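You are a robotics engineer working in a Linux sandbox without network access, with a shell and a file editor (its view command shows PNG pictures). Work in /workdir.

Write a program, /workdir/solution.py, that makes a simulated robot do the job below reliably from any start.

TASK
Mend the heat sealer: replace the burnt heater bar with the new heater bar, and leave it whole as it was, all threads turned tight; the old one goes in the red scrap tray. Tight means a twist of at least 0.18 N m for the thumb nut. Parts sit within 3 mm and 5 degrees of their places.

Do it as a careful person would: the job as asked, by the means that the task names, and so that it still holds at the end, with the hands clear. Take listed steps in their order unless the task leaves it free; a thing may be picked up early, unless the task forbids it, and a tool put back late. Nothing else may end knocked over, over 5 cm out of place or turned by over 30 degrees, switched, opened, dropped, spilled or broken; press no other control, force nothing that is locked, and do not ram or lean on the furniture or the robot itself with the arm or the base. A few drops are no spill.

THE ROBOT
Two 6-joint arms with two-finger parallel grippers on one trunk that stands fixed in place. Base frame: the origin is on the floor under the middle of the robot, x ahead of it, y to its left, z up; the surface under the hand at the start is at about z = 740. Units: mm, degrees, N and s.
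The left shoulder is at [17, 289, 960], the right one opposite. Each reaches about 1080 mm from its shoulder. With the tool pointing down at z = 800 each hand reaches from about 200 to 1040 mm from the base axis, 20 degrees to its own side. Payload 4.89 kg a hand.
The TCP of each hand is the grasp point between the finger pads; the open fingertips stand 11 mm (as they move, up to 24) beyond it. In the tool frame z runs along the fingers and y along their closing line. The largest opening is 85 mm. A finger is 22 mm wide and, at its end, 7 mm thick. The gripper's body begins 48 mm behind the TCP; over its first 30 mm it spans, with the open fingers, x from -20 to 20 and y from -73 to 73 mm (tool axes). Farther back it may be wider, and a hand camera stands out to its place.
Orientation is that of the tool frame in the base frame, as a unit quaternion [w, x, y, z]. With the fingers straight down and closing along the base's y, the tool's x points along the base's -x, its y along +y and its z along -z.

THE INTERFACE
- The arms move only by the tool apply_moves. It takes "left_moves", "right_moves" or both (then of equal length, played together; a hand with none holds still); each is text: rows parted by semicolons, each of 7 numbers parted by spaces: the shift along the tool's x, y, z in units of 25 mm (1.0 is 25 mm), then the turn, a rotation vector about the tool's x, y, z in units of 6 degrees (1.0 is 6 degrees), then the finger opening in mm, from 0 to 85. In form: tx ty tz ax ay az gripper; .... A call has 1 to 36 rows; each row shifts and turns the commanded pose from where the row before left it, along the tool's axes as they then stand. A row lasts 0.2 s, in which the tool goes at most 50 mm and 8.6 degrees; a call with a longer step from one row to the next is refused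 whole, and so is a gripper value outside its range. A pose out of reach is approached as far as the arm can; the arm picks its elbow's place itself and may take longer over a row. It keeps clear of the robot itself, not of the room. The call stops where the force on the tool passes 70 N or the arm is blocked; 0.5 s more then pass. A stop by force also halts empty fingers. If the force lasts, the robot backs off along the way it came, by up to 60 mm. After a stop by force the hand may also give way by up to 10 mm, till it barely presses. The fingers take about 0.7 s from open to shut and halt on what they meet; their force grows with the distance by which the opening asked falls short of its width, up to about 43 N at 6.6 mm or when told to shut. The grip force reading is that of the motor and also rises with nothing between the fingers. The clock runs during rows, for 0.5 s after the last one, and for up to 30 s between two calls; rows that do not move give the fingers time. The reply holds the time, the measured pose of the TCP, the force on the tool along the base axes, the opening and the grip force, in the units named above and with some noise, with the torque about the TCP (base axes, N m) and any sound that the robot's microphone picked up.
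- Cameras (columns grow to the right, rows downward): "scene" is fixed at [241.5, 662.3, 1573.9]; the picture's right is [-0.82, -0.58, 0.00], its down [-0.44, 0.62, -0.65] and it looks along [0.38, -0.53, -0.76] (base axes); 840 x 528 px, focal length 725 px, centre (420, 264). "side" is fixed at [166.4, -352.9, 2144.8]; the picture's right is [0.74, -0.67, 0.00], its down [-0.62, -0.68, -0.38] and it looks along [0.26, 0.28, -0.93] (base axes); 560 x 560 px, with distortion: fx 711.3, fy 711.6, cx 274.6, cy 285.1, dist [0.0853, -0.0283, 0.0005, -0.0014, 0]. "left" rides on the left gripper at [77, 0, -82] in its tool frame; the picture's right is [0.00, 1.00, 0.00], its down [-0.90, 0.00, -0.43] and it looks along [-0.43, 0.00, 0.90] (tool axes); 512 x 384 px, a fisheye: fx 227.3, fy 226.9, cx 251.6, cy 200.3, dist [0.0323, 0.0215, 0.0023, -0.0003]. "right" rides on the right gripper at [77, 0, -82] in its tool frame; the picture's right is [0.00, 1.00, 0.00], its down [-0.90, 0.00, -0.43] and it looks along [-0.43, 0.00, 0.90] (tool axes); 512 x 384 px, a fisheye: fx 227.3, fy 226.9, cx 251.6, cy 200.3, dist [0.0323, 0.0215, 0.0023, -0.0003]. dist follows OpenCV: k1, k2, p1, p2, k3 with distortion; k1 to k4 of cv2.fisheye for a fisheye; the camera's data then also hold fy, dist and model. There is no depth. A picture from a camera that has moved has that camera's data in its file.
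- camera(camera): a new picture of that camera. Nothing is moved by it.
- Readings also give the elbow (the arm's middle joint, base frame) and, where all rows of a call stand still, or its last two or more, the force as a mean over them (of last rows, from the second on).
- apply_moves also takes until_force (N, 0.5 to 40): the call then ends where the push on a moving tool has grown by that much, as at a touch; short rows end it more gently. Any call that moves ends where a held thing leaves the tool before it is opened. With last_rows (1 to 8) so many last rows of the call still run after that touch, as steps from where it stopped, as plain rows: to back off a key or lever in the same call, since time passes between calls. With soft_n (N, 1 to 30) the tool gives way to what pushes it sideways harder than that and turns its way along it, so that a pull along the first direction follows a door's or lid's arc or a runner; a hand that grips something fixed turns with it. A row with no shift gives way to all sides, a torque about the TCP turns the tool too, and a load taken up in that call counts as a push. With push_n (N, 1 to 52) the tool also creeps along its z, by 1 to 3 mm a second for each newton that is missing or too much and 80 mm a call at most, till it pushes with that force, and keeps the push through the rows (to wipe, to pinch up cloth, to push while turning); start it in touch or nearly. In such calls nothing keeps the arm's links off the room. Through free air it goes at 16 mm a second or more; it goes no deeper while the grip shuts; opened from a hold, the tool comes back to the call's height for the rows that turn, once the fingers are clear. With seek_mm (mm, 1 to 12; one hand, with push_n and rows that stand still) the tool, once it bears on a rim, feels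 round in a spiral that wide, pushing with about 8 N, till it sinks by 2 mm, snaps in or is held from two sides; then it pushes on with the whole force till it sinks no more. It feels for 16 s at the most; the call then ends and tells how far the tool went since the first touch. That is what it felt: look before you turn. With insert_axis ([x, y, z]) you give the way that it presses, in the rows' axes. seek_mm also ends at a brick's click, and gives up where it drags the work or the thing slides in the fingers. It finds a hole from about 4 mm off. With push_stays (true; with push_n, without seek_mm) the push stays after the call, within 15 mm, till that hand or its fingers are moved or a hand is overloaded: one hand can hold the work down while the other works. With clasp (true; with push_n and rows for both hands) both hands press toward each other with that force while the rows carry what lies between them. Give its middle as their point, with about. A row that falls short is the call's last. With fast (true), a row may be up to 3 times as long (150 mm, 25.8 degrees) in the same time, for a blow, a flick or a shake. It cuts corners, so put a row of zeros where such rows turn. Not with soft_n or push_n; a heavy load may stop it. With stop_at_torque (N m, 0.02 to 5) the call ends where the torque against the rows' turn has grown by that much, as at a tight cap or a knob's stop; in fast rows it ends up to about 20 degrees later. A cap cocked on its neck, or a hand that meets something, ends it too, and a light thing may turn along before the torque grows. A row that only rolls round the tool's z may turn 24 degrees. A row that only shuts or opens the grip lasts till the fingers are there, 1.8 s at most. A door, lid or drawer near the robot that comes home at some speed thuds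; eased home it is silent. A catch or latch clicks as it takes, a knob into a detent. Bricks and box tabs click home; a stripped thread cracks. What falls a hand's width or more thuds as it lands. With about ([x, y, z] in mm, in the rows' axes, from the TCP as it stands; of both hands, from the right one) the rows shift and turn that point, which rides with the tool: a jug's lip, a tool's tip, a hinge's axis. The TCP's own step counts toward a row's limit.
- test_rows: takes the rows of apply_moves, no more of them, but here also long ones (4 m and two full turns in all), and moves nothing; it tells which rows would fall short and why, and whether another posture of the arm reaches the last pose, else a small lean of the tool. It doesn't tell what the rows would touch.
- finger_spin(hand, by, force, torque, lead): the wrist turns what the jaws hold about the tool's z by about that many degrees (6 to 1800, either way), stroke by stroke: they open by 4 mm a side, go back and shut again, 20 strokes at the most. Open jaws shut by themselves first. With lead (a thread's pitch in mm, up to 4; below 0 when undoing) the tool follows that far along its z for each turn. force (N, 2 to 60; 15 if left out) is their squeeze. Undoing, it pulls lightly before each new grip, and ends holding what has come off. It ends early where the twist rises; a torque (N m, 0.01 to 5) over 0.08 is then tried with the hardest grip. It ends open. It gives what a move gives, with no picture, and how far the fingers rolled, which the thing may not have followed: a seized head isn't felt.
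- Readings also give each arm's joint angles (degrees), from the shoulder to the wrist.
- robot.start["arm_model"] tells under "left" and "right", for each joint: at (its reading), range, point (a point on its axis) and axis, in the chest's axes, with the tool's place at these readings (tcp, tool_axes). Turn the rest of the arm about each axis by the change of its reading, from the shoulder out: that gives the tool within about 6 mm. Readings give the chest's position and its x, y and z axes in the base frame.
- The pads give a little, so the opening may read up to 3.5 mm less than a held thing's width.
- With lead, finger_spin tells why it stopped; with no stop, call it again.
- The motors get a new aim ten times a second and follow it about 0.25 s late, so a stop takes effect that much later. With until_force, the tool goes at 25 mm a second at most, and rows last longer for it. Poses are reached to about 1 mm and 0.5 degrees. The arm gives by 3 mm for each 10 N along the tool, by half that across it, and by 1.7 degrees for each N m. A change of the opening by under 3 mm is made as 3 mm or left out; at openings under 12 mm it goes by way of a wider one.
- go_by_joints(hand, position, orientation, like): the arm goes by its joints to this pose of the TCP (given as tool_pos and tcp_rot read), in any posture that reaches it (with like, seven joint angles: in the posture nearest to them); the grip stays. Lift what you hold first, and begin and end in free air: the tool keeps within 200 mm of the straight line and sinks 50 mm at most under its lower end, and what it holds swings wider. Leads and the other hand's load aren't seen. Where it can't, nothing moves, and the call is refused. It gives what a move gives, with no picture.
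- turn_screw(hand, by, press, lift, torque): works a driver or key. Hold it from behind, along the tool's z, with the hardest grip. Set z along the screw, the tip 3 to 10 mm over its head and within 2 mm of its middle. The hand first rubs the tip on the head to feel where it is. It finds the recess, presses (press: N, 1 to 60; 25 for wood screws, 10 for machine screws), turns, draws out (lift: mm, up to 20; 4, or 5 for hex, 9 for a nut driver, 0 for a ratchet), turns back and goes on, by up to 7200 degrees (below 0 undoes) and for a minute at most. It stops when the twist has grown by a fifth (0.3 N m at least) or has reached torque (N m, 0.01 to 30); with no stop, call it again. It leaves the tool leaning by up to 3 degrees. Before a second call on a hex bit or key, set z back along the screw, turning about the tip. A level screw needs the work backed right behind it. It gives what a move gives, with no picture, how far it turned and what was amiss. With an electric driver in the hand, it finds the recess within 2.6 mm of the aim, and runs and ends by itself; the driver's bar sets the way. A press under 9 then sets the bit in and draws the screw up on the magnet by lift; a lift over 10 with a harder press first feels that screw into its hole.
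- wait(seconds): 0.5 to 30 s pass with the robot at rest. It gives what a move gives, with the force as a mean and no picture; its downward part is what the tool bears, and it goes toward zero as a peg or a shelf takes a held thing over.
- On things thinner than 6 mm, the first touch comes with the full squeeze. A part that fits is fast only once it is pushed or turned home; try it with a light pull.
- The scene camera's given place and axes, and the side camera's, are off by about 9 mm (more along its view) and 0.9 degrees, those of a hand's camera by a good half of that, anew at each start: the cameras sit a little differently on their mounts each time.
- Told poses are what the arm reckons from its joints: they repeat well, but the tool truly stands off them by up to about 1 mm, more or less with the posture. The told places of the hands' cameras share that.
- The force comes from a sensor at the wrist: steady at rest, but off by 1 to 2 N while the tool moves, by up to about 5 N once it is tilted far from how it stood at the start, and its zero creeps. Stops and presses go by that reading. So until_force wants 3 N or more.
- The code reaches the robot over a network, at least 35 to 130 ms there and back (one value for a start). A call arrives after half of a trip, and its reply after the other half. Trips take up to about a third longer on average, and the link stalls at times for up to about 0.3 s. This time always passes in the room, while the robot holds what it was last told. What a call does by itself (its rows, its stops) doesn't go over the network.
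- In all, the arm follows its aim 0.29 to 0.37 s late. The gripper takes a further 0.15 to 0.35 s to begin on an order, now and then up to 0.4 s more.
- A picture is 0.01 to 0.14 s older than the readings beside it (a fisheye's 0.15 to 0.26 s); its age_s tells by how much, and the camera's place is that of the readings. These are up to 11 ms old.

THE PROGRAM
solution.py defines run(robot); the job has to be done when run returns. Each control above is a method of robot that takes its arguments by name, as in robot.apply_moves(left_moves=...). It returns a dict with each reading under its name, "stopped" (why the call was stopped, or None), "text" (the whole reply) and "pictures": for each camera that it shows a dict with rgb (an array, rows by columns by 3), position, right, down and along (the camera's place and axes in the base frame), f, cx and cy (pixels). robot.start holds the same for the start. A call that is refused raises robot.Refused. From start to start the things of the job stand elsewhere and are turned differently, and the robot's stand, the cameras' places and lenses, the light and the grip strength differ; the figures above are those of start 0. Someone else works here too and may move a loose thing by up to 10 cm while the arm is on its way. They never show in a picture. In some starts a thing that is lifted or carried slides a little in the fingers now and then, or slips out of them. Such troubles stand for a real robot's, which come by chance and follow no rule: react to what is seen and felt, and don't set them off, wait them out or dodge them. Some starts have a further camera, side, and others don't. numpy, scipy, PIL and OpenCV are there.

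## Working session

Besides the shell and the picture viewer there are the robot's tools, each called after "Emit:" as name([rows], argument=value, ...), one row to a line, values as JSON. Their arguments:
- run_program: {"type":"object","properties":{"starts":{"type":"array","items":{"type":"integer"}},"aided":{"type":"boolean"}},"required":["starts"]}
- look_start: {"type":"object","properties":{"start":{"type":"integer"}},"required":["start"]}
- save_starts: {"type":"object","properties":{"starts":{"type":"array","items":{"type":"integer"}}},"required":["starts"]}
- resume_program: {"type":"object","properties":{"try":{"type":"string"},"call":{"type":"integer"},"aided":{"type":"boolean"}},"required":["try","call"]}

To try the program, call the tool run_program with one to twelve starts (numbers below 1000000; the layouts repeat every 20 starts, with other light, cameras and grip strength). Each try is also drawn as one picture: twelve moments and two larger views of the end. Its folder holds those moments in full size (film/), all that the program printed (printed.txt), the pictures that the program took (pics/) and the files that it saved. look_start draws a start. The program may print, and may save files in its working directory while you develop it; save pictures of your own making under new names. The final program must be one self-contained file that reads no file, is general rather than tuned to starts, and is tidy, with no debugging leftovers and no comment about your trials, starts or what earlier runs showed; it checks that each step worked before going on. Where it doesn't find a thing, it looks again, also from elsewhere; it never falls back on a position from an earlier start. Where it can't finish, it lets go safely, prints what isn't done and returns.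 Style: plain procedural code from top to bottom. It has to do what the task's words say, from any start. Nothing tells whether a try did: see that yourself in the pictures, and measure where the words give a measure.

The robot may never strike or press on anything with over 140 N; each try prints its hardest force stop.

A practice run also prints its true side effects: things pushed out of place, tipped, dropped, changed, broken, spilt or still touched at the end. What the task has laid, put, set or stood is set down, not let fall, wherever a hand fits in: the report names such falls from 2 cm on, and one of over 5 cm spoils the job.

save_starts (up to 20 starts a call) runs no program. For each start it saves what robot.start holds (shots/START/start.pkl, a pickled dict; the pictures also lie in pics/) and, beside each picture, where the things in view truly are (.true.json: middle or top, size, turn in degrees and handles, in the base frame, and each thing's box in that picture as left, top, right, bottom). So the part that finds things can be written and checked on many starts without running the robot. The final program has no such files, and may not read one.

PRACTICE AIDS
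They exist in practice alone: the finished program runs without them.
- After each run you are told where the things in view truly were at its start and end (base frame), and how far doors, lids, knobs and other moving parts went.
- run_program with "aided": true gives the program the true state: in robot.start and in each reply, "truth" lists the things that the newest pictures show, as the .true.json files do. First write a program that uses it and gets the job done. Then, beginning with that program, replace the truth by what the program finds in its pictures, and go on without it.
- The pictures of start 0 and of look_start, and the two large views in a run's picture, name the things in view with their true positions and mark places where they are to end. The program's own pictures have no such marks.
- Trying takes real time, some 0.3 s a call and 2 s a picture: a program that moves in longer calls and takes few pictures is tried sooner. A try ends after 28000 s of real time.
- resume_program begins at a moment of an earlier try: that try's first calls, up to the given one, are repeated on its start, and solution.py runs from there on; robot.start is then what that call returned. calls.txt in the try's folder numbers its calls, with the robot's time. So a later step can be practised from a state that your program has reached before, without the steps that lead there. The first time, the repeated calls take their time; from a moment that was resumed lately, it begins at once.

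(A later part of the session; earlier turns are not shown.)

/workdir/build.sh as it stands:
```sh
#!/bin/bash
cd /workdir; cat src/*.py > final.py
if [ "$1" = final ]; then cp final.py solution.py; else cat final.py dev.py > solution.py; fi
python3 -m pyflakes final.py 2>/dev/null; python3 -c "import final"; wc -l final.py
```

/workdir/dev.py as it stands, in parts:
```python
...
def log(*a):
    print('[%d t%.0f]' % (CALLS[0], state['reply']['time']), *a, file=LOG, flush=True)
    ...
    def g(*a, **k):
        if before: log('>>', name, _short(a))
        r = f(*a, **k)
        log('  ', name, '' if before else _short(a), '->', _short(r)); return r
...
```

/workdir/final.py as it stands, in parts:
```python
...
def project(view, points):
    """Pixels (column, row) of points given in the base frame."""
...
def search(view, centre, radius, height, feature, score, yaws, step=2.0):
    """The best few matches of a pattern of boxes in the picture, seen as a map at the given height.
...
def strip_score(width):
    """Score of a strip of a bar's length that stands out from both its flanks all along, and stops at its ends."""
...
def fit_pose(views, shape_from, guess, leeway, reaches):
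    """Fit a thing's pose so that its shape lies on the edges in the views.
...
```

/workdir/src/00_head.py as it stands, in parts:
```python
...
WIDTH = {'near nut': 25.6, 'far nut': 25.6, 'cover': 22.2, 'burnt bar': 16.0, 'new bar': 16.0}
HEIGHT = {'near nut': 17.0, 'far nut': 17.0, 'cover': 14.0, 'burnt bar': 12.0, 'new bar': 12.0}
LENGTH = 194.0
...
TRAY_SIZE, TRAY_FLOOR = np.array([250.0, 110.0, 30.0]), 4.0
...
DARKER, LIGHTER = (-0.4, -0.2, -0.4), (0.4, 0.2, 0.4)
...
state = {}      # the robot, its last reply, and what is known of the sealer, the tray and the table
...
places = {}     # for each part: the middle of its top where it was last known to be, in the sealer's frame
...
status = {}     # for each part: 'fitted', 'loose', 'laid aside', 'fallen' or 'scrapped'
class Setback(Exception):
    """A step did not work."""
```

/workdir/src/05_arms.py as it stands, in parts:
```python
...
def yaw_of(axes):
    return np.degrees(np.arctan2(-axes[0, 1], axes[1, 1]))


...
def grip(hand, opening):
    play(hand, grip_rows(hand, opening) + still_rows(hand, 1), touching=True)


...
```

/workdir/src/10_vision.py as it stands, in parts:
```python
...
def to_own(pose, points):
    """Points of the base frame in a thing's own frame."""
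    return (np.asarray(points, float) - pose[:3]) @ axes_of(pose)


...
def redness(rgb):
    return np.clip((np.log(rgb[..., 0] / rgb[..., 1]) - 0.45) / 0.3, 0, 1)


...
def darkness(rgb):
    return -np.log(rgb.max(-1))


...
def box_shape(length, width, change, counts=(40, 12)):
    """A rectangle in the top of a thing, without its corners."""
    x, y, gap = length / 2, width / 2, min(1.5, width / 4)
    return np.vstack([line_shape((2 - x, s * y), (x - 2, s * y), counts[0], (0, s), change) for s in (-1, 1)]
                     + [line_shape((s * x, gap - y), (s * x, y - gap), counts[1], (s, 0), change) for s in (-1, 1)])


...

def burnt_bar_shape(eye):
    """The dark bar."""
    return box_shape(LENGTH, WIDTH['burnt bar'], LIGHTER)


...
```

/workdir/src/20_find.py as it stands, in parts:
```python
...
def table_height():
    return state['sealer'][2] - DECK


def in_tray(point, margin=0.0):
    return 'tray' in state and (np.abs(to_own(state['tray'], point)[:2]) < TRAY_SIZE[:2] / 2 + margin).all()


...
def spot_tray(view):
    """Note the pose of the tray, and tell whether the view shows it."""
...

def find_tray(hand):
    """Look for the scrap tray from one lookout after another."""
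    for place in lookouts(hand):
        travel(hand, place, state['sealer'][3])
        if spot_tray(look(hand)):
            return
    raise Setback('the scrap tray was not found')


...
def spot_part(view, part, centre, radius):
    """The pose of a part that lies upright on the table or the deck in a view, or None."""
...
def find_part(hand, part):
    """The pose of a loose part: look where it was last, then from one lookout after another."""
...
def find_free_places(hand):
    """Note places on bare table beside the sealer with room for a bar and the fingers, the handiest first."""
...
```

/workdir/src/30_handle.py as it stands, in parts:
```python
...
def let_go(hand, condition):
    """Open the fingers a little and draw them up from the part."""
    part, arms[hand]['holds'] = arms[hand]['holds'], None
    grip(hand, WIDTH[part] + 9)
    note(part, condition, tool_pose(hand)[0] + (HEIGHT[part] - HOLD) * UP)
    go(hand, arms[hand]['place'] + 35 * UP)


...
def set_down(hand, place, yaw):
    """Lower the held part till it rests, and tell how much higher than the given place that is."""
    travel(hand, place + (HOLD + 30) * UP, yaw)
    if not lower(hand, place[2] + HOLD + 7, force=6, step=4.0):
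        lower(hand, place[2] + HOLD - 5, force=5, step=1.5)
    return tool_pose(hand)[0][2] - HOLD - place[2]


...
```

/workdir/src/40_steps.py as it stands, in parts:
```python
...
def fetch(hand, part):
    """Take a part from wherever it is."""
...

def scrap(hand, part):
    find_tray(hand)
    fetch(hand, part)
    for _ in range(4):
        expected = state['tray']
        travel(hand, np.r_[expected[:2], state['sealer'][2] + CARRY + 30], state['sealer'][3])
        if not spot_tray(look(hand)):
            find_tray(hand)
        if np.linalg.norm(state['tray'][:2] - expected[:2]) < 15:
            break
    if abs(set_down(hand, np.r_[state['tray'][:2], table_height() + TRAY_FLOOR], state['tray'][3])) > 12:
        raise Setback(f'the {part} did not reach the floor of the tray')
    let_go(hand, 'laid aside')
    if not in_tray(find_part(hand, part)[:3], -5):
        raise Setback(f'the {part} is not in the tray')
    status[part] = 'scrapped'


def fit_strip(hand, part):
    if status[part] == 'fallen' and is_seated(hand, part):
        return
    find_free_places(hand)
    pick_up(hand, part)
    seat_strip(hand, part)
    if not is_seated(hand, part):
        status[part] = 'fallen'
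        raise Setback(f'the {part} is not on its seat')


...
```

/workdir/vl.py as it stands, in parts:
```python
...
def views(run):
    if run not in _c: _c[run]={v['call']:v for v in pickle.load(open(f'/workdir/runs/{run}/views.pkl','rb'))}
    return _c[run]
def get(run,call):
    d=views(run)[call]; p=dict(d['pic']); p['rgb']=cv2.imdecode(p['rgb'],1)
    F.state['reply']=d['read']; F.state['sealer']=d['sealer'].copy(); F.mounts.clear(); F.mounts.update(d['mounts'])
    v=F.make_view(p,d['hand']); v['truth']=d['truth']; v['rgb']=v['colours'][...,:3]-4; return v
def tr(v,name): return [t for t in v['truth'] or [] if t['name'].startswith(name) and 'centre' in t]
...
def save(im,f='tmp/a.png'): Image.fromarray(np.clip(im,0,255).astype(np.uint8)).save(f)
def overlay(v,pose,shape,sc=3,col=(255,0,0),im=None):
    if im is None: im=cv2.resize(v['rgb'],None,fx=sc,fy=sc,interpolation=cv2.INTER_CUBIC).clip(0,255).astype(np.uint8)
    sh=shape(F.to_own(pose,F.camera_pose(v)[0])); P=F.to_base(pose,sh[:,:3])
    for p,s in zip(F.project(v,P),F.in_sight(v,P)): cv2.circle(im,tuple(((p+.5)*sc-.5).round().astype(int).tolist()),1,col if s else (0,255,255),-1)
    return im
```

View /workdir/tmp/a.png

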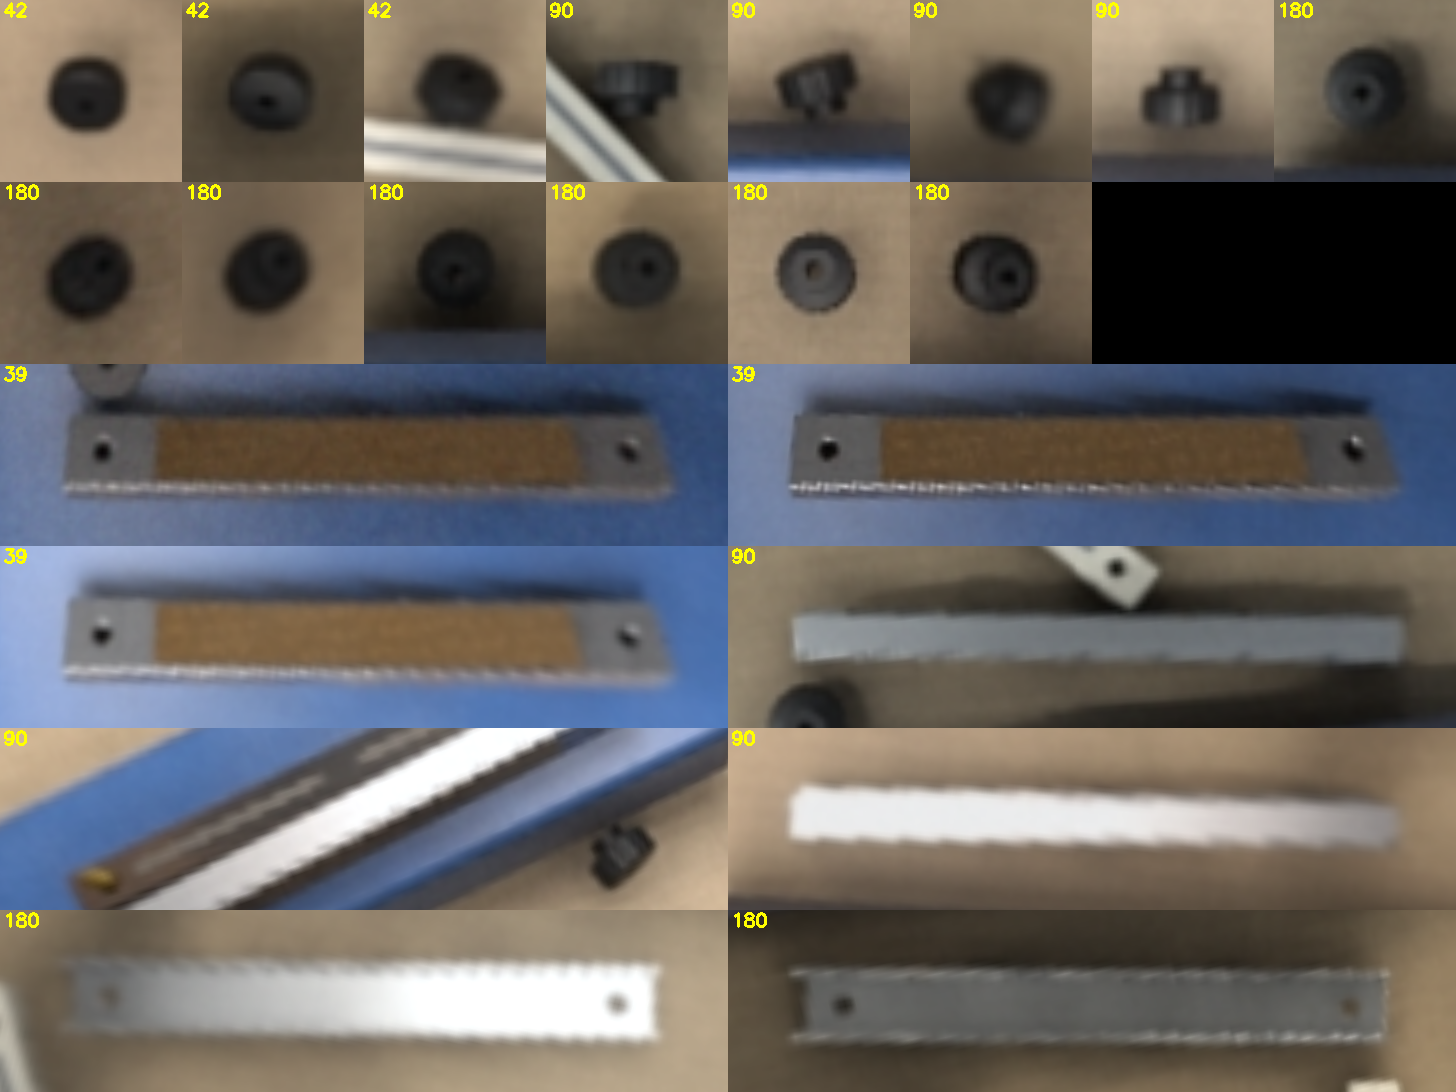

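```bash
cd /workdir; cat > t15.py <<'E'
from vl import *
ims=[]
for run,c in (('013_start12',321),('014_start4',370)):
    V=get(run,c); F.places.clear(); print(F.search(V, V['tool_place'], 250, 755, F.redness, F.tray_score, range(-90, 90, 4), 3.0)[:2])
    t=tr(V,'burnt')[0]; print(t)
    print(F.search(V,V['tool_place'],140,756,F.darkness,F.strip_score(16),F.ALL_TURNS))
    p,s=F.fit_pose([V],F.burnt_bar_shape,[*t['centre'][:2],756,t['yaw']+90,0],[5,5,0,3,0],(6,3,2)); print(p,s)
    ims.append(overlay(V,p,F.burnt_bar_shape,2)[50:650,200:900])
save(np.hstack(ims))
E
python3 t15.py
```

```text
[(0.5451906323432922, array([585.76, 210.23, 755.  ,   2.  ,   0.  ])), (0.4683781862258911, array([543.69, 211.76, 755.  ,   2.  ,   0.  ]))]
{'name': 'burnt heater bar', 'centre': [595.0, 210.0, 750.0], 'size': [16.0, 194.0, 12.0], 'yaw': -92.0, 'tilt': 0, 'foot_top_z': [744.0, 756.0]}
[(0.792447566986084, array([593.9, 206.6, 756. ,   0. ,   0. ])), (0.6743570566177368, array([615.9, 258.6, 756. ,   0. ,   0. ])), (0.6010793447494507, array([565.9, 256.6, 756. ,   0. ,   0. ])), (0.20939421653747559, array([565.02, 152.21, 756.  ,  -6.  ,   0.  ])), (0.2004232406616211, array([543.02,  -7.84, 756.  ,   6.  ,   0.  ]))]
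[594.38 207.58 756.    -1.13   0.  ] 0.6375
[(0.5478526949882507, array([543.46, 210.94, 755.  ,   2.  ,   0.  ])), (0.47064971923828125, array([573.44, 211.99, 755.  ,   2.  ,   0.  ]))]
{'name': 'burnt heater bar', 'centre': [545.0, 211.0, 750.0], 'size': [16.0, 194.0, 12.0], 'yaw': -88.0, 'tilt': 0, 'foot_top_z': [744.0, 756.0]}
[(0.9011956453323364, array([543.1 , 206.88, 756.  ,   3.  ,   0.  ])), (0.7958321571350098, array([567.6, 259.1, 756. ,   0. ,   0. ])), (0.6662918329238892, array([517.6, 257.1, 756. ,   0. ,   0. ])), (0.28778040409088135, array([553.17, 150.95, 756.  ,  -3.  ,   0.  ])), (0.22494077682495117, array([516.51, 150.72, 756.  ,  -6.  ,   0.  ]))]
[544.82 208.55 756.     2.3    0.  ] 0.55
```

View /workdir/tmp/a.png

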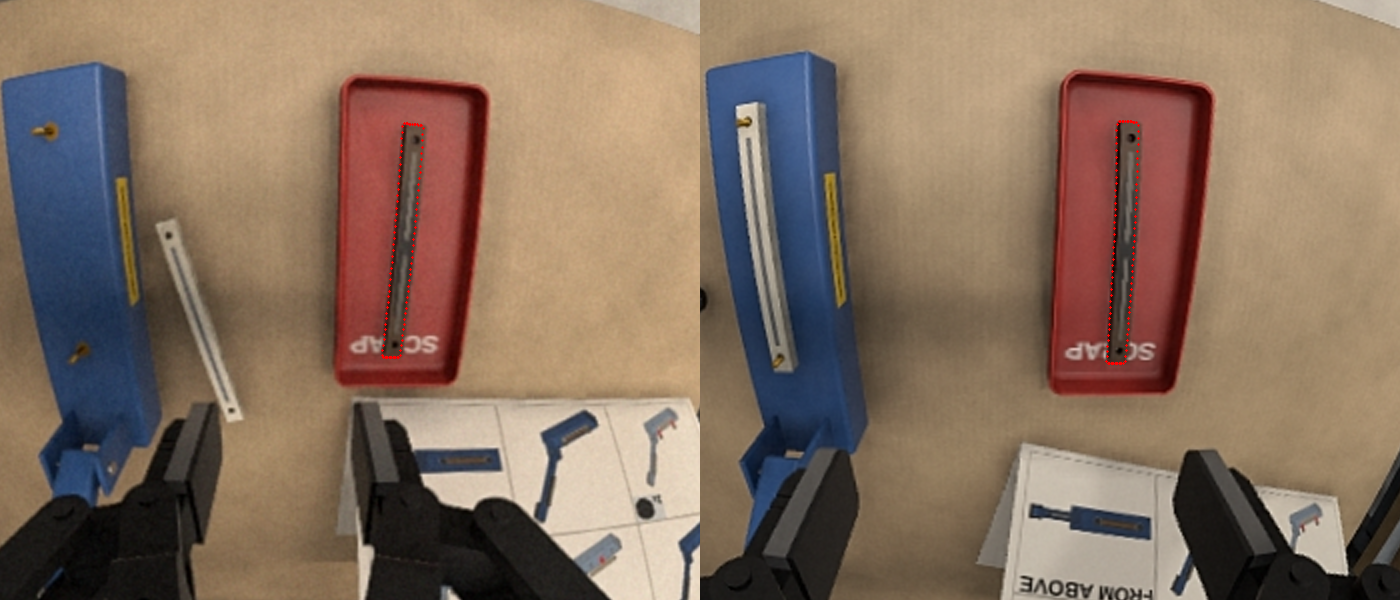

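```bash
cd /workdir; python3 - <<'E'
s=open('src/10_vision.py').read()
s=s.replace("return np.clip((np.log(rgb[..., 0] / rgb[..., 1]) - 0.45) / 0.3, 0, 1)","return np.clip((np.log(rgb[..., 0] * rgb[..., 2] / rgb[..., 1] ** 2) - 0.2) / 0.25, 0, 1) * (rgb[..., 0] > rgb[..., 2])")
s=s.replace('''def burnt_bar_shape(eye):
    """The dark bar."""
    return box_shape(LENGTH, WIDTH['burnt bar'], LIGHTER)
''','''def skyline_shape(eye, width, height, change):
    """The skyline of a plain bar: its top edges, but the bottom edges of the faces that are seen."""
    shape = box_shape(LENGTH, width, change)
    shape[:, 2] -= height * (((eye - shape[:, :3]) * shape[:, 6:9]).sum(1) > 0)
    return shape


def burnt_bar_shape(eye):
    return skyline_shape(eye, WIDTH['burnt bar'], HEIGHT['burnt bar'], LIGHTER)
''')
open('src/10_vision.py','w').write(s)
E
./build.sh; cat > t16.py <<'E'
from vl import *
import glob
for r in sorted(glob.glob('runs/014_*')+glob.glob('runs/013_*')):
    run=r[5:]; n=0; out=[]
    for c,d in views(run).items():
        if d['mounts'].get(d['hand']) is None or not d['truth']: continue
        V=get(run,c); own=F.to_own(F.state['sealer'],V['tool_place'])
        if own[1]>100 and n<3:
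            n+=1; T=tr(V,'red scrap'); m=F.search(V, V['tool_place'], 250, 755, F.redness, F.tray_score, range(-90, 90, 4), 3.0)
            s='tray %.2f %s'%(m[0][0],(m[0][1][:2]-T[0]['centre'][:2]).round(0))
            B=[t for t in tr(V,'burnt') if t['centre'][2]<760]
            if B:
                F.spot_tray(V); F.places.clear(); p=F.spot_part(V,'burnt bar',V['tool_place'],140)
                s+=' bar '+('none' if p is None else '%s %.2f'%((p[:2]-B[0]['centre'][:2]).round(1),F.fit_pose([V],F.burnt_bar_shape,p,[1,1,0,1,0],(2,))[1]))
            out.append(s)
    print(run,' | '.join(out))
E
python3 t16.py
```

```text
1225 final.py
013_start0 tray 0.82 [ 7. -1.] | tray 0.73 [-4. -1.] bar [ 8.4 -2. ] 0.83 | tray 0.48 [-83.  -1.] bar none
013_start1 tray 0.85 [ 5. -1.] | tray 0.71 [ 1. -0.] bar [-0.4 -0.8] 0.99 | tray 0.51 [-78.   0.] bar [-27.1 -55.3] 0.68
013_start12 tray 0.84 [ 4. -2.] | tray 0.73 [-4.  1.] bar [-1.  -0.2] 0.99 | tray 0.56 [-63.   2.] bar none
013_start18 tray 0.85 [2. 0.] | tray 0.70 [ 1. -0.] bar [0.3 0.6] 0.97 | tray 0.69 [0. 1.] bar [0.3 0.8] 0.97
014_start2 tray 0.82 [ 4. -2.]
014_start3 tray 0.84 [ 3. -1.]
014_start4 tray 0.83 [ 3. -3.] | tray 0.72 [4. 1.] bar [-0.3 -0.4] 0.97 | tray 0.73 [7. 1.] bar none
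014_start5 tray 0.82 [ 6. -1.]
014_start6 tray 0.82 [ 6. -3.]
014_start7 tray 0.83 [ 4. -1.]
014_start8 tray 0.84 [ 3. -0.]
014_start9 tray 0.84 [ 5. -2.] | tray 0.74 [ 1. -2.] bar [-0.3 -1.6] 0.99 | tray 0.65 [-36.  -2.] bar none
```

```bash
cd /workdir; python3 - <<'E'
s=open('src/10_vision.py').read()
s=s.replace("    return -np.log(rgb.max(-1))\n","    return -np.log(rgb.max(-1)) - redness(rgb)\n")
open('src/10_vision.py','w').write(s)
s=open('src/40_steps.py').read()
a=s.index("def scrap(hand"); b=s.index("def fit_strip")
s=s[:a]+'''def scrap(hand, part):
    find_free_places(hand)
    find_tray(hand)
    fetch(hand, part)
    if abs(set_down(hand, np.r_[state['tray'][:2], table_height() + TRAY_FLOOR], state['tray'][3])) > 12:
        raise Setback(f'the {part} did not reach the floor of the tray')
    let_go(hand, 'loose')
    find_tray(hand)
    if not in_tray(find_part(hand, part)[:3], -5):
        raise Setback(f'the {part} is not in the tray')
    status[part] = 'scrapped'


'''+s[b:]
s=s.replace('''def find_tray(hand):''','''def find_tray(hand):''')
open('src/40_steps.py','w').write(s)
s=open('src/20_find.py').read()
s=s.replace('''    """Look for the scrap tray from one lookout after another."""
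''','''    """Look for the scrap tray from one lookout after another."""
    grip(hand, 85)
''')
open('src/20_find.py','w').write(s)
E
./build.sh; python3 t16.py | head -4
```

```text
1221 final.py
013_start0 tray 0.82 [ 7. -1.] | tray 0.73 [-4. -1.] bar [ 8.4 -2. ] 0.83 | tray 0.48 [-83.  -1.] bar none
013_start1 tray 0.85 [ 5. -1.] | tray 0.71 [ 1. -0.] bar [-0.4 -0.8] 0.99 | tray 0.51 [-78.   0.] bar [-27.1 -55.3] 0.68
013_start12 tray 0.84 [ 4. -2.] | tray 0.73 [-4.  1.] bar [-1.  -0.2] 0.99 | tray 0.56 [-63.   2.] bar none
013_start18 tray 0.85 [2. 0.] | tray 0.70 [ 1. -0.] bar [0.3 0.6] 0.97 | tray 0.69 [0. 1.] bar [0.3 0.8] 0.97
```

Emit:
run_program(starts=[0,3,4,9], aided=true)

```text
start 0: the program ran to its end; ended at 1139 s after 528 calls; force stops 0; side effects: none; picture: runs/016_start0/film.png
truly, at the start (base frame, mm): new heater bar middle [484.0, -267.0, 746.0], turned 135.0 degrees; jaw cover middle [530.0, -100.0, 803.0], turned -90.0 degrees; thumb nut middle [445.0, -100.0, 818.0], turned -90.0 degrees; thumb nut middle [615.0, -100.0, 818.0], turned -90.0 degrees; red scrap tray top [540.0, 160.0, 744.0], turned -90.0 degrees; heat sealer arm middle [776.0, -100.0, 986.0], turned to 120.0 degrees (shut 0.0, open 120.0); red scrap tray middle [540.0, 160.0, 755.0], turned -90.0 degrees; returned heat sealer middle [558.0, -100.0, 801.0], turned -90.0 degrees; leaflet middle [881.0, 263.0, 873.0], turned -87.0 degrees
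truly, at the end (base frame, mm): new heater bar middle [530.0, -100.0, 802.0], turned 90.0 degrees; jaw cover middle [529.0, -100.0, 803.0], turned -90.0 degrees; thumb nut middle [445.0, -100.0, 818.0], turned -22.0 degrees; thumb nut middle [615.0, -100.0, 818.0], turned -167.0 degrees; burnt heater bar middle [545.0, 160.0, 750.0], turned -89.0 degrees; red scrap tray top [540.0, 160.0, 744.0], turned -90.0 degrees
truly, parts that move: heat sealer arm turns from 0 (shut) to 120 (open) degrees: 120 at the start, 120 to 120 on the way, 120 at the end
Setback: the cover slipped out of the fingers.
Setback: the cover slipped out of the fingers.
The sealer is mended.
time 1138.8 calls 528

start 3: the program ran to its end; ended at 1194 s after 587 calls; force stops 0; side effects: none; picture: runs/016_start3/film.png
truly, at the start (base frame, mm): new heater bar middle [375.0, -281.0, 746.0], turned 180.0 degrees; jaw cover middle [430.0, -100.0, 803.0], turned -90.0 degrees; thumb nut middle [345.0, -100.0, 818.0], turned -90.0 degrees; thumb nut middle [515.0, -100.0, 818.0], turned -90.0 degrees; red scrap tray top [440.0, 160.0, 744.0], turned -90.0 degrees; heat sealer arm middle [676.0, -100.0, 986.0], turned to 120.0 degrees (shut 0.0, open 120.0); leaflet middle [728.0, 181.0, 873.0], turned -99.0 degrees; red scrap tray middle [440.0, 160.0, 755.0], turned -90.0 degrees; returned heat sealer middle [458.0, -100.0, 801.0], turned -90.0 degrees
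truly, at the end (base frame, mm): new heater bar middle [429.0, -100.0, 802.0], turned 90.0 degrees; jaw cover middle [429.0, -101.0, 803.0], turned -90.0 degrees; thumb nut middle [344.0, -101.0, 818.0], turned 12.0 degrees; thumb nut middle [514.0, -100.0, 818.0], turned -155.0 degrees; burnt heater bar middle [444.0, 160.0, 750.0], turned -92.0 degrees; red scrap tray top [440.0, 160.0, 744.0], turned -90.0 degrees
truly, parts that move: heat sealer arm turns from 0 (shut) to 120 (open) degrees: 120 at the start, 120 to 120 on the way, 120 at the end
Setback: the burnt bar slipped out of the fingers.
Setback: the new bar slipped out of the fingers.
Setback: the fingers did not close on the cover.
Setback: the cover slipped out of the fingers.
Setback: the cover slipped out of the fingers.
The sealer is mended.
time 1193.8 calls 587

start 4: the program ran to its end; ended at 1241 s after 606 calls; force stops 0; side effects: none; picture: runs/016_start4/film.png
truly, at the start (base frame, mm): new heater bar middle [522.0, -211.0, 746.0], turned -118.0 degrees; jaw cover middle [530.0, -50.0, 803.0], turned -90.0 degrees; thumb nut middle [445.0, -50.0, 818.0], turned -90.0 degrees; thumb nut middle [615.0, -50.0, 818.0], turned -90.0 degrees; red scrap tray top [540.0, 210.0, 744.0], turned -90.0 degrees; heat sealer arm middle [776.0, -50.0, 986.0], turned to 120.0 degrees (shut 0.0, open 120.0); red scrap tray middle [540.0, 210.0, 755.0], turned -90.0 degrees; returned heat sealer middle [557.0, -50.0, 801.0], turned -90.0 degrees; leaflet middle [877.0, 316.0, 873.0], turned -104.0 degrees
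truly, at the end (base frame, mm): new heater bar middle [530.0, -50.0, 802.0], turned -90.0 degrees; jaw cover middle [530.0, -50.0, 803.0], turned -90.0 degrees; thumb nut middle [445.0, -50.0, 818.0], turned -159.0 degrees; thumb nut middle [615.0, -19.0, 804.0], turned -89.0 degrees; burnt heater bar middle [542.0, 211.0, 750.0], turned -92.0 degrees; red scrap tray top [540.0, 210.0, 744.0], turned -90.0 degrees
truly, parts that move: heat sealer arm turns from 0 (shut) to 120 (open) degrees: 120 at the start, 120 to 120 on the way, 120 at the end
Setback: the far nut was not reached.
Setback: the far nut was not reached.
Setback: the far nut was not reached.
Setback: the far nut was not reached.
Setback: the far nut was not reached.
Setback: the far nut was not reached.
Not finished: 6 attempts failed. The parts are left so: {'near nut': 'fitted', 'far nut': 'loose', 'cover': 'fitted', 'burnt bar': 'scrapped', 'new bar': 'fitted'}.
time 1241.0 calls 606

start 9: the program ran to its end; ended at 954 s after 451 calls; force stops 0; side effects: none; picture: runs/016_start9/film.png
truly, at the start (base frame, mm): new heater bar middle [458.0, -103.0, 746.0], turned -74.0 degrees; jaw cover middle [430.0, 50.0, 803.0], turned -90.0 degrees; thumb nut middle [345.0, 50.0, 818.0], turned -90.0 degrees; thumb nut middle [515.0, 50.0, 818.0], turned -90.0 degrees; red scrap tray top [440.0, 310.0, 744.0], turned -90.0 degrees; heat sealer arm middle [676.0, 50.0, 986.0], turned to 120.0 degrees (shut 0.0, open 120.0); red scrap tray middle [440.0, 310.0, 755.0], turned -90.0 degrees; leaflet middle [785.0, 259.0, 873.0], turned -104.0 degrees; returned heat sealer middle [458.0, 50.0, 801.0], turned -90.0 degrees
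truly, at the end (base frame, mm): new heater bar middle [429.0, 50.0, 802.0], turned -90.0 degrees; jaw cover middle [430.0, 50.0, 803.0], turned -90.0 degrees; thumb nut middle [345.0, 50.0, 818.0], turned 20.0 degrees; thumb nut middle [515.0, 50.0, 818.0], turned -161.0 degrees; burnt heater bar middle [443.0, 310.0, 750.0], turned -92.0 degrees; red scrap tray top [440.0, 310.0, 744.0], turned -90.0 degrees; red scrap tray middle [440.0, 310.0, 755.0], turned -90.0 degrees
truly, parts that move: heat sealer arm turns from 0 (shut) to 120 (open) degrees: 120 at the start, 120 to 120 on the way, 120 at the end
The sealer is mended.
time 953.7 calls 451
```

View /workdir/runs/016_start3/film.png

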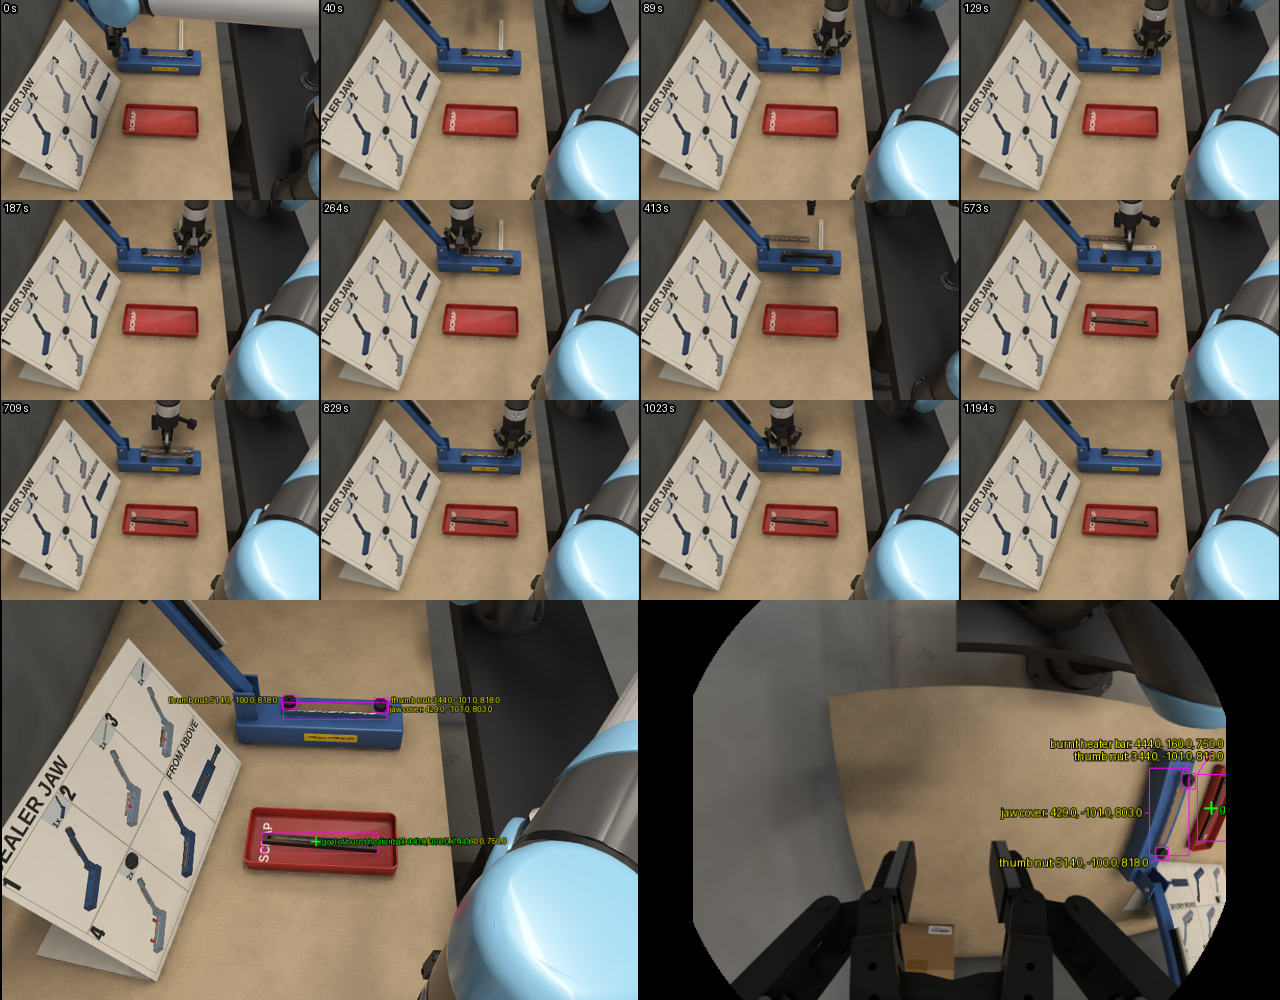

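```bash
cd /workdir; awk '/>> fit_nut \(right, far/{c++} c==1' runs/016_start4/log.txt | cut -c1-230 | head -50
```

```text
[355 t744] >> fit_nut (right, far nut)
[356 t745] r n2  [444.9, -49.4, 881.1] e [0. 0. 0.] yaw0.3 F [-0.1, -0.3, -0.5] T [0.03, -0.01, 0.01] w 34.8  
[357 t748] r n8  [522.7, -48.5, 862.2] e [ 0.5  0.1 -0.1] yaw0.3 F [0.2, -0.6, 0.1] T [0.09, 0.03, 0.03] w 34.8  
[358 t748] camera right [('new hea', [530.0, -50.0, 802.0], -90.0, 0), ('jaw cov', [530.0, -50.0, 803.0], -90.0, 0), ('thumb n', [445.0, -50.0, 818.0], -159.0, 0), ('thumb n', [615.0, -19.0, 804.0], -89.0, 0), ('burnt h', [542.0, 
[358 t748]    fit_pose ((view), sealer_shape, [530.22 -48.58 796.3    0.36   0.  ], (5, 5, 0, 2)) -> ([529.76 -48.63 796.3    0.37   0.  ], 1.00)
[358 t748] >> pick_up (right, far nut)
[358 t748]    plan_grip (far nut, [614.53 -19.07 813.9    0.37   0.  ]) -> ([614.53 -19.07 823.4 ], 90.37, 3)
[359 t749] r n2  [522.7, -48.5, 862.3] e [0.  0.  0.1] yaw0.3 F [0.0, -0.5, 0.2] T [0.08, 0.01, 0.03] w 44.8  
[360 t753] r n17  [614.1, -19.9, 888.5] e [-0.4 -0.8  0.1] yaw90.2 F [-0.6, -0.5, 0.4] T [0.07, -0.08, 0.01] w 44.8  
[361 t753] camera right [('new hea', [530.0, -50.0, 802.0], -90.0, 0), ('jaw cov', [530.0, -50.0, 803.0], -90.0, 0), ('thumb n', [445.0, -50.0, 818.0], -159.0, 0), ('thumb n', [615.0, -19.0, 804.0], -89.0, 0), ('burnt h', [542.0, 
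[361 t753]    fit_pose ((view), nut_shape, [706.53  -3.07 757.3    0.     0.  ], (5, 5, 0, 0)) -> ([711.7    6.47 757.3    0.     0.  ], 0.31)
[361 t753]    fit_pose ((view), nut_shape, [728.53  16.93 757.3    0.     0.  ], (5, 5, 0, 0)) -> ([716.95  14.93 757.3    0.     0.  ], 0.28)
[361 t753]    fit_pose ((view), nut_shape, [612.53  18.93 757.3    0.     0.  ], (5, 5, 0, 0)) -> ([613.1   15.57 757.3    0.     0.  ], 0.08)
[361 t753]    fit_pose ((view), nut_shape, [616.53 -29.07 813.3    0.     0.  ], (5, 5, 0, 0)) -> ([614.17 -28.36 813.3    0.     0.  ], 0.36)
[361 t753]    fit_pose ((view), nut_shape, [704.53 -11.07 813.3    0.     0.  ], (5, 5, 0, 0)) -> ([701.47  -5.96 813.3    0.     0.  ], 0.36)
[361 t753]    fit_pose ((view), nut_shape, [684.53 -29.07 813.3    0.     0.  ], (5, 5, 0, 0)) -> ([684.64 -30.26 813.3    0.     0.  ], 0.22)
[361 t753]    spot_part (view, far nut, [614.53 -19.07 813.9    0.37   0.  ], 120) -> None
[361 t753] >> find_part (right, far nut)
[362 t755] r n2  [614.1, -19.9, 888.5] e [0. 0. 0.] yaw90.2 F [-0.7, -0.2, 0.5] T [0.03, -0.1, 0.02] w 84.7  
[363 t759] r n18  [569.6, -19.4, 926.3] e [ 0. -0. -0.] yaw0.7 F [-0.1, 0.0, -0.2] T [0.03, 0.0, 0.02] w 84.7  
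[364 t759] camera right [('new hea', [530.0, -50.0, 802.0], -90.0, 0), ('jaw cov', [530.0, -50.0, 803.0], -90.0, 0), ('thumb n', [445.0, -50.0, 818.0], -159.0, 0), ('thumb n', [615.0, -19.0, 804.0], -89.0, 0), ('burnt h', [542.0, 
[364 t759]    fit_pose ((view), nut_shape, [ 597.57 -111.37  757.3     0.      0.  ], (5, 5, 0, 0)) -> ([ 596.78 -114.69  757.3     0.      0.  ], 0.04)
[364 t759]    fit_pose ((view), nut_shape, [607.57 -19.37 813.3    0.     0.  ], (5, 5, 0, 0)) -> ([614.96 -17.58 813.3    0.     0.  ], 0.75)
[364 t759]    fit_pose ((view), nut_shape, [685.57 -45.37 813.3    0.     0.  ], (5, 5, 0, 0)) -> ([683.48 -39.7  813.3    0.     0.  ], 0.25)
[364 t759]    fit_pose ((view), nut_shape, [591.57 -65.37 813.3    0.     0.  ], (5, 5, 0, 0)) -> ([593.64 -71.93 813.3    0.     0.  ], 0.00)
[364 t759]    spot_part (view, far nut, [569.57 -19.37 926.3 ], 140) -> [614.96 -17.58 813.3    0.     0.  ]
[364 t759]    note (far nut, loose, [614.96 -17.58 813.3    0.     0.  ]) -> None
[364 t759]    find_part  -> [614.96 -17.58 813.3    0.     0.  ]
[364 t759]    plan_grip (far nut, [614.96 -17.58 813.3    0.     0.  ]) -> ([614.96 -17.58 822.8 ], 90.37, 2.80)
[365 t761] r n2  [569.5, -19.4, 926.3] e [-0.1 -0.   0. ] yaw0.7 F [0.0, -0.1, -0.2] T [0.03, 0.01, 0.01] w 44.8  
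[366 t766] r n18  [615.1, -17.6, 887.4] e [ 0.1 -0.  -0.4] yaw90.6 F [0.0, 0.1, 0.1] T [-0.01, 0.01, 0.03] w 44.8  
[367 t766] camera right [('new hea', [530.0, -50.0, 802.0], -90.0, 0), ('jaw cov', [530.0, -50.0, 803.0], -90.0, 0), ('thumb n', [445.0, -50.0, 818.0], -159.0, 0), ('thumb n', [615.0, -19.0, 804.0], -89.0, 0), ('burnt h', [542.0, 
[367 t766]    fit_pose ((view), nut_shape, [706.96  -1.58 757.3    0.     0.  ], (5, 5, 0, 0)) -> ([712.28   6.53 757.3    0.     0.  ], 0.31)
[367 t766]    fit_pose ((view), nut_shape, [728.96  18.42 757.3    0.     0.  ], (5, 5, 0, 0)) -> ([728.45  28.59 757.3    0.     0.  ], 0.16)
[367 t766]    fit_pose ((view), nut_shape, [612.96  18.42 757.3    0.     0.  ], (5, 5, 0, 0)) -> ([613.09  14.99 757.3    0.     0.  ], 0.08)
[367 t766]    fit_pose ((view), nut_shape, [616.96 -27.58 813.3    0.     0.  ], (5, 5, 0, 0)) -> ([614.88 -21.21 813.3    0.     0.  ], 0.32)
[367 t766]    fit_pose ((view), nut_shape, [704.96  -9.58 813.3    0.     0.  ], (5, 5, 0, 0)) -> ([701.27  -6.89 813.3    0.     0.  ], 0.28)
[367 t766]    fit_pose ((view), nut_shape, [686.96 -25.58 813.3    0.     0.  ], (5, 5, 0, 0)) -> ([685.2  -29.74 813.3    0.     0.  ], 0.22)
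[367 t766]    spot_part (view, far nut, [614.96 -17.58 813.3    0.     0.  ], 120) -> None
[367 t766] >> find_part (right, far nut)
[368 t768] r n2  [615.1, -17.5, 887.4] e [ 0.1  0.1 -0.3] yaw90.6 F [0.1, 0.0, 0.1] T [0.02, 0.04, 0.03] w 84.7  
[369 t772] r n18  [569.3, -17.5, 926.3] e [-0.3  0.4 -0. ] yaw0.6 F [-0.2, 0.1, 0.3] T [0.0, -0.04, 0.02] w 84.7  
[370 t772] camera right [('new hea', [530.0, -50.0, 802.0], -90.0, 0), ('jaw cov', [530.0, -50.0, 803.0], -90.0, 0), ('thumb n', [445.0, -50.0, 818.0], -159.0, 0), ('thumb n', [615.0, -19.0, 804.0], -89.0, 0), ('burnt h', [542.0, 
[370 t772]    fit_pose ((view), nut_shape, [607.56 -17.88 813.3    0.     0.  ], (5, 5, 0, 0)) -> ([614.82 -17.43 813.3    0.     0.  ], 0.78)
[370 t772]    fit_pose ((view), nut_shape, [685.56 -45.88 813.3    0.     0.  ], (5, 5, 0, 0)) -> ([682.47 -39.04 813.3    0.     0.  ], 0.28)
[370 t772]    fit_pose ((view), nut_shape, [591.56 -63.88 813.3    0.     0.  ], (5, 5, 0, 0)) -> ([593.48 -71.35 813.3    0.     0.  ], 0.00)
[370 t772]    spot_part (view, far nut, [569.56 -17.88 926.3 ], 140) -> [614.82 -17.43 813.3    0.     0.  ]
[370 t772]    note (far nut, loose, [614.82 -17.43 813.3    0.     0.  ]) -> None
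[370 t772]    find_part  -> [614.82 -17.43 813.3    0.     0.  ]
[370 t772]    plan_grip (far nut, [614.82 -17.43 813.3    0.     0.  ]) -> ([614.82 -17.43 822.8 ], 90.37, 2.94)
```

```bash
cd /workdir; cat > t17.py <<'E'
from vl import *
import glob,re
ims=[]
for s in (0,3,4,9):
    run=f'016_start{s}'; n=0
    for c,d in views(run).items():
        V=get(run,c); own=F.to_own(F.state['sealer'],V['tool_place'])
        if abs(F.yaw_of(V['tool_axes'])-90)<5 and abs(own[1]-29)<5 and n<2:
            n+=1; g=np.r_[V['tool_place'][:2],813.3,0,0]
            p,sh=F.fit_pose([V],F.nut_shape,g,[5,5,0,0,0],(6,3,2)); print(run,c,p-g,sh)
            px=(F.project(V,g[:3])*4).astype(int)
            ims.append(overlay(V,p,F.nut_shape,4)[px[1]-170:px[1]+170,px[0]-170:px[0]+170])
save(np.vstack([np.hstack(ims[:4]),np.hstack(ims[4:8])]))
E
python3 t17.py
```

```text
016_start0 315 [ 1.38 -1.79  0.    0.    0.  ] 0.6388888888888888
016_start0 406 [ 0.44 -2.26  0.    0.    0.  ] 0.8
016_start3 372 [ 1.33 -0.2   0.    0.    0.  ] 0.7222222222222222
016_start3 495 [ 0.66 -0.12  0.    0.    0.  ] 0.6944444444444444
016_start4 272 [-0.11  0.23  0.    0.    0.  ] 0.7222222222222222
016_start4 361 [-0.04  1.56  0.    0.    0.  ] 0.7222222222222222
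016_start9 277 [-0.84 -0.74  0.    0.    0.  ] 0.6944444444444444
016_start9 366 [-0.18 -1.69  0.    0.    0.  ] 0.75
```

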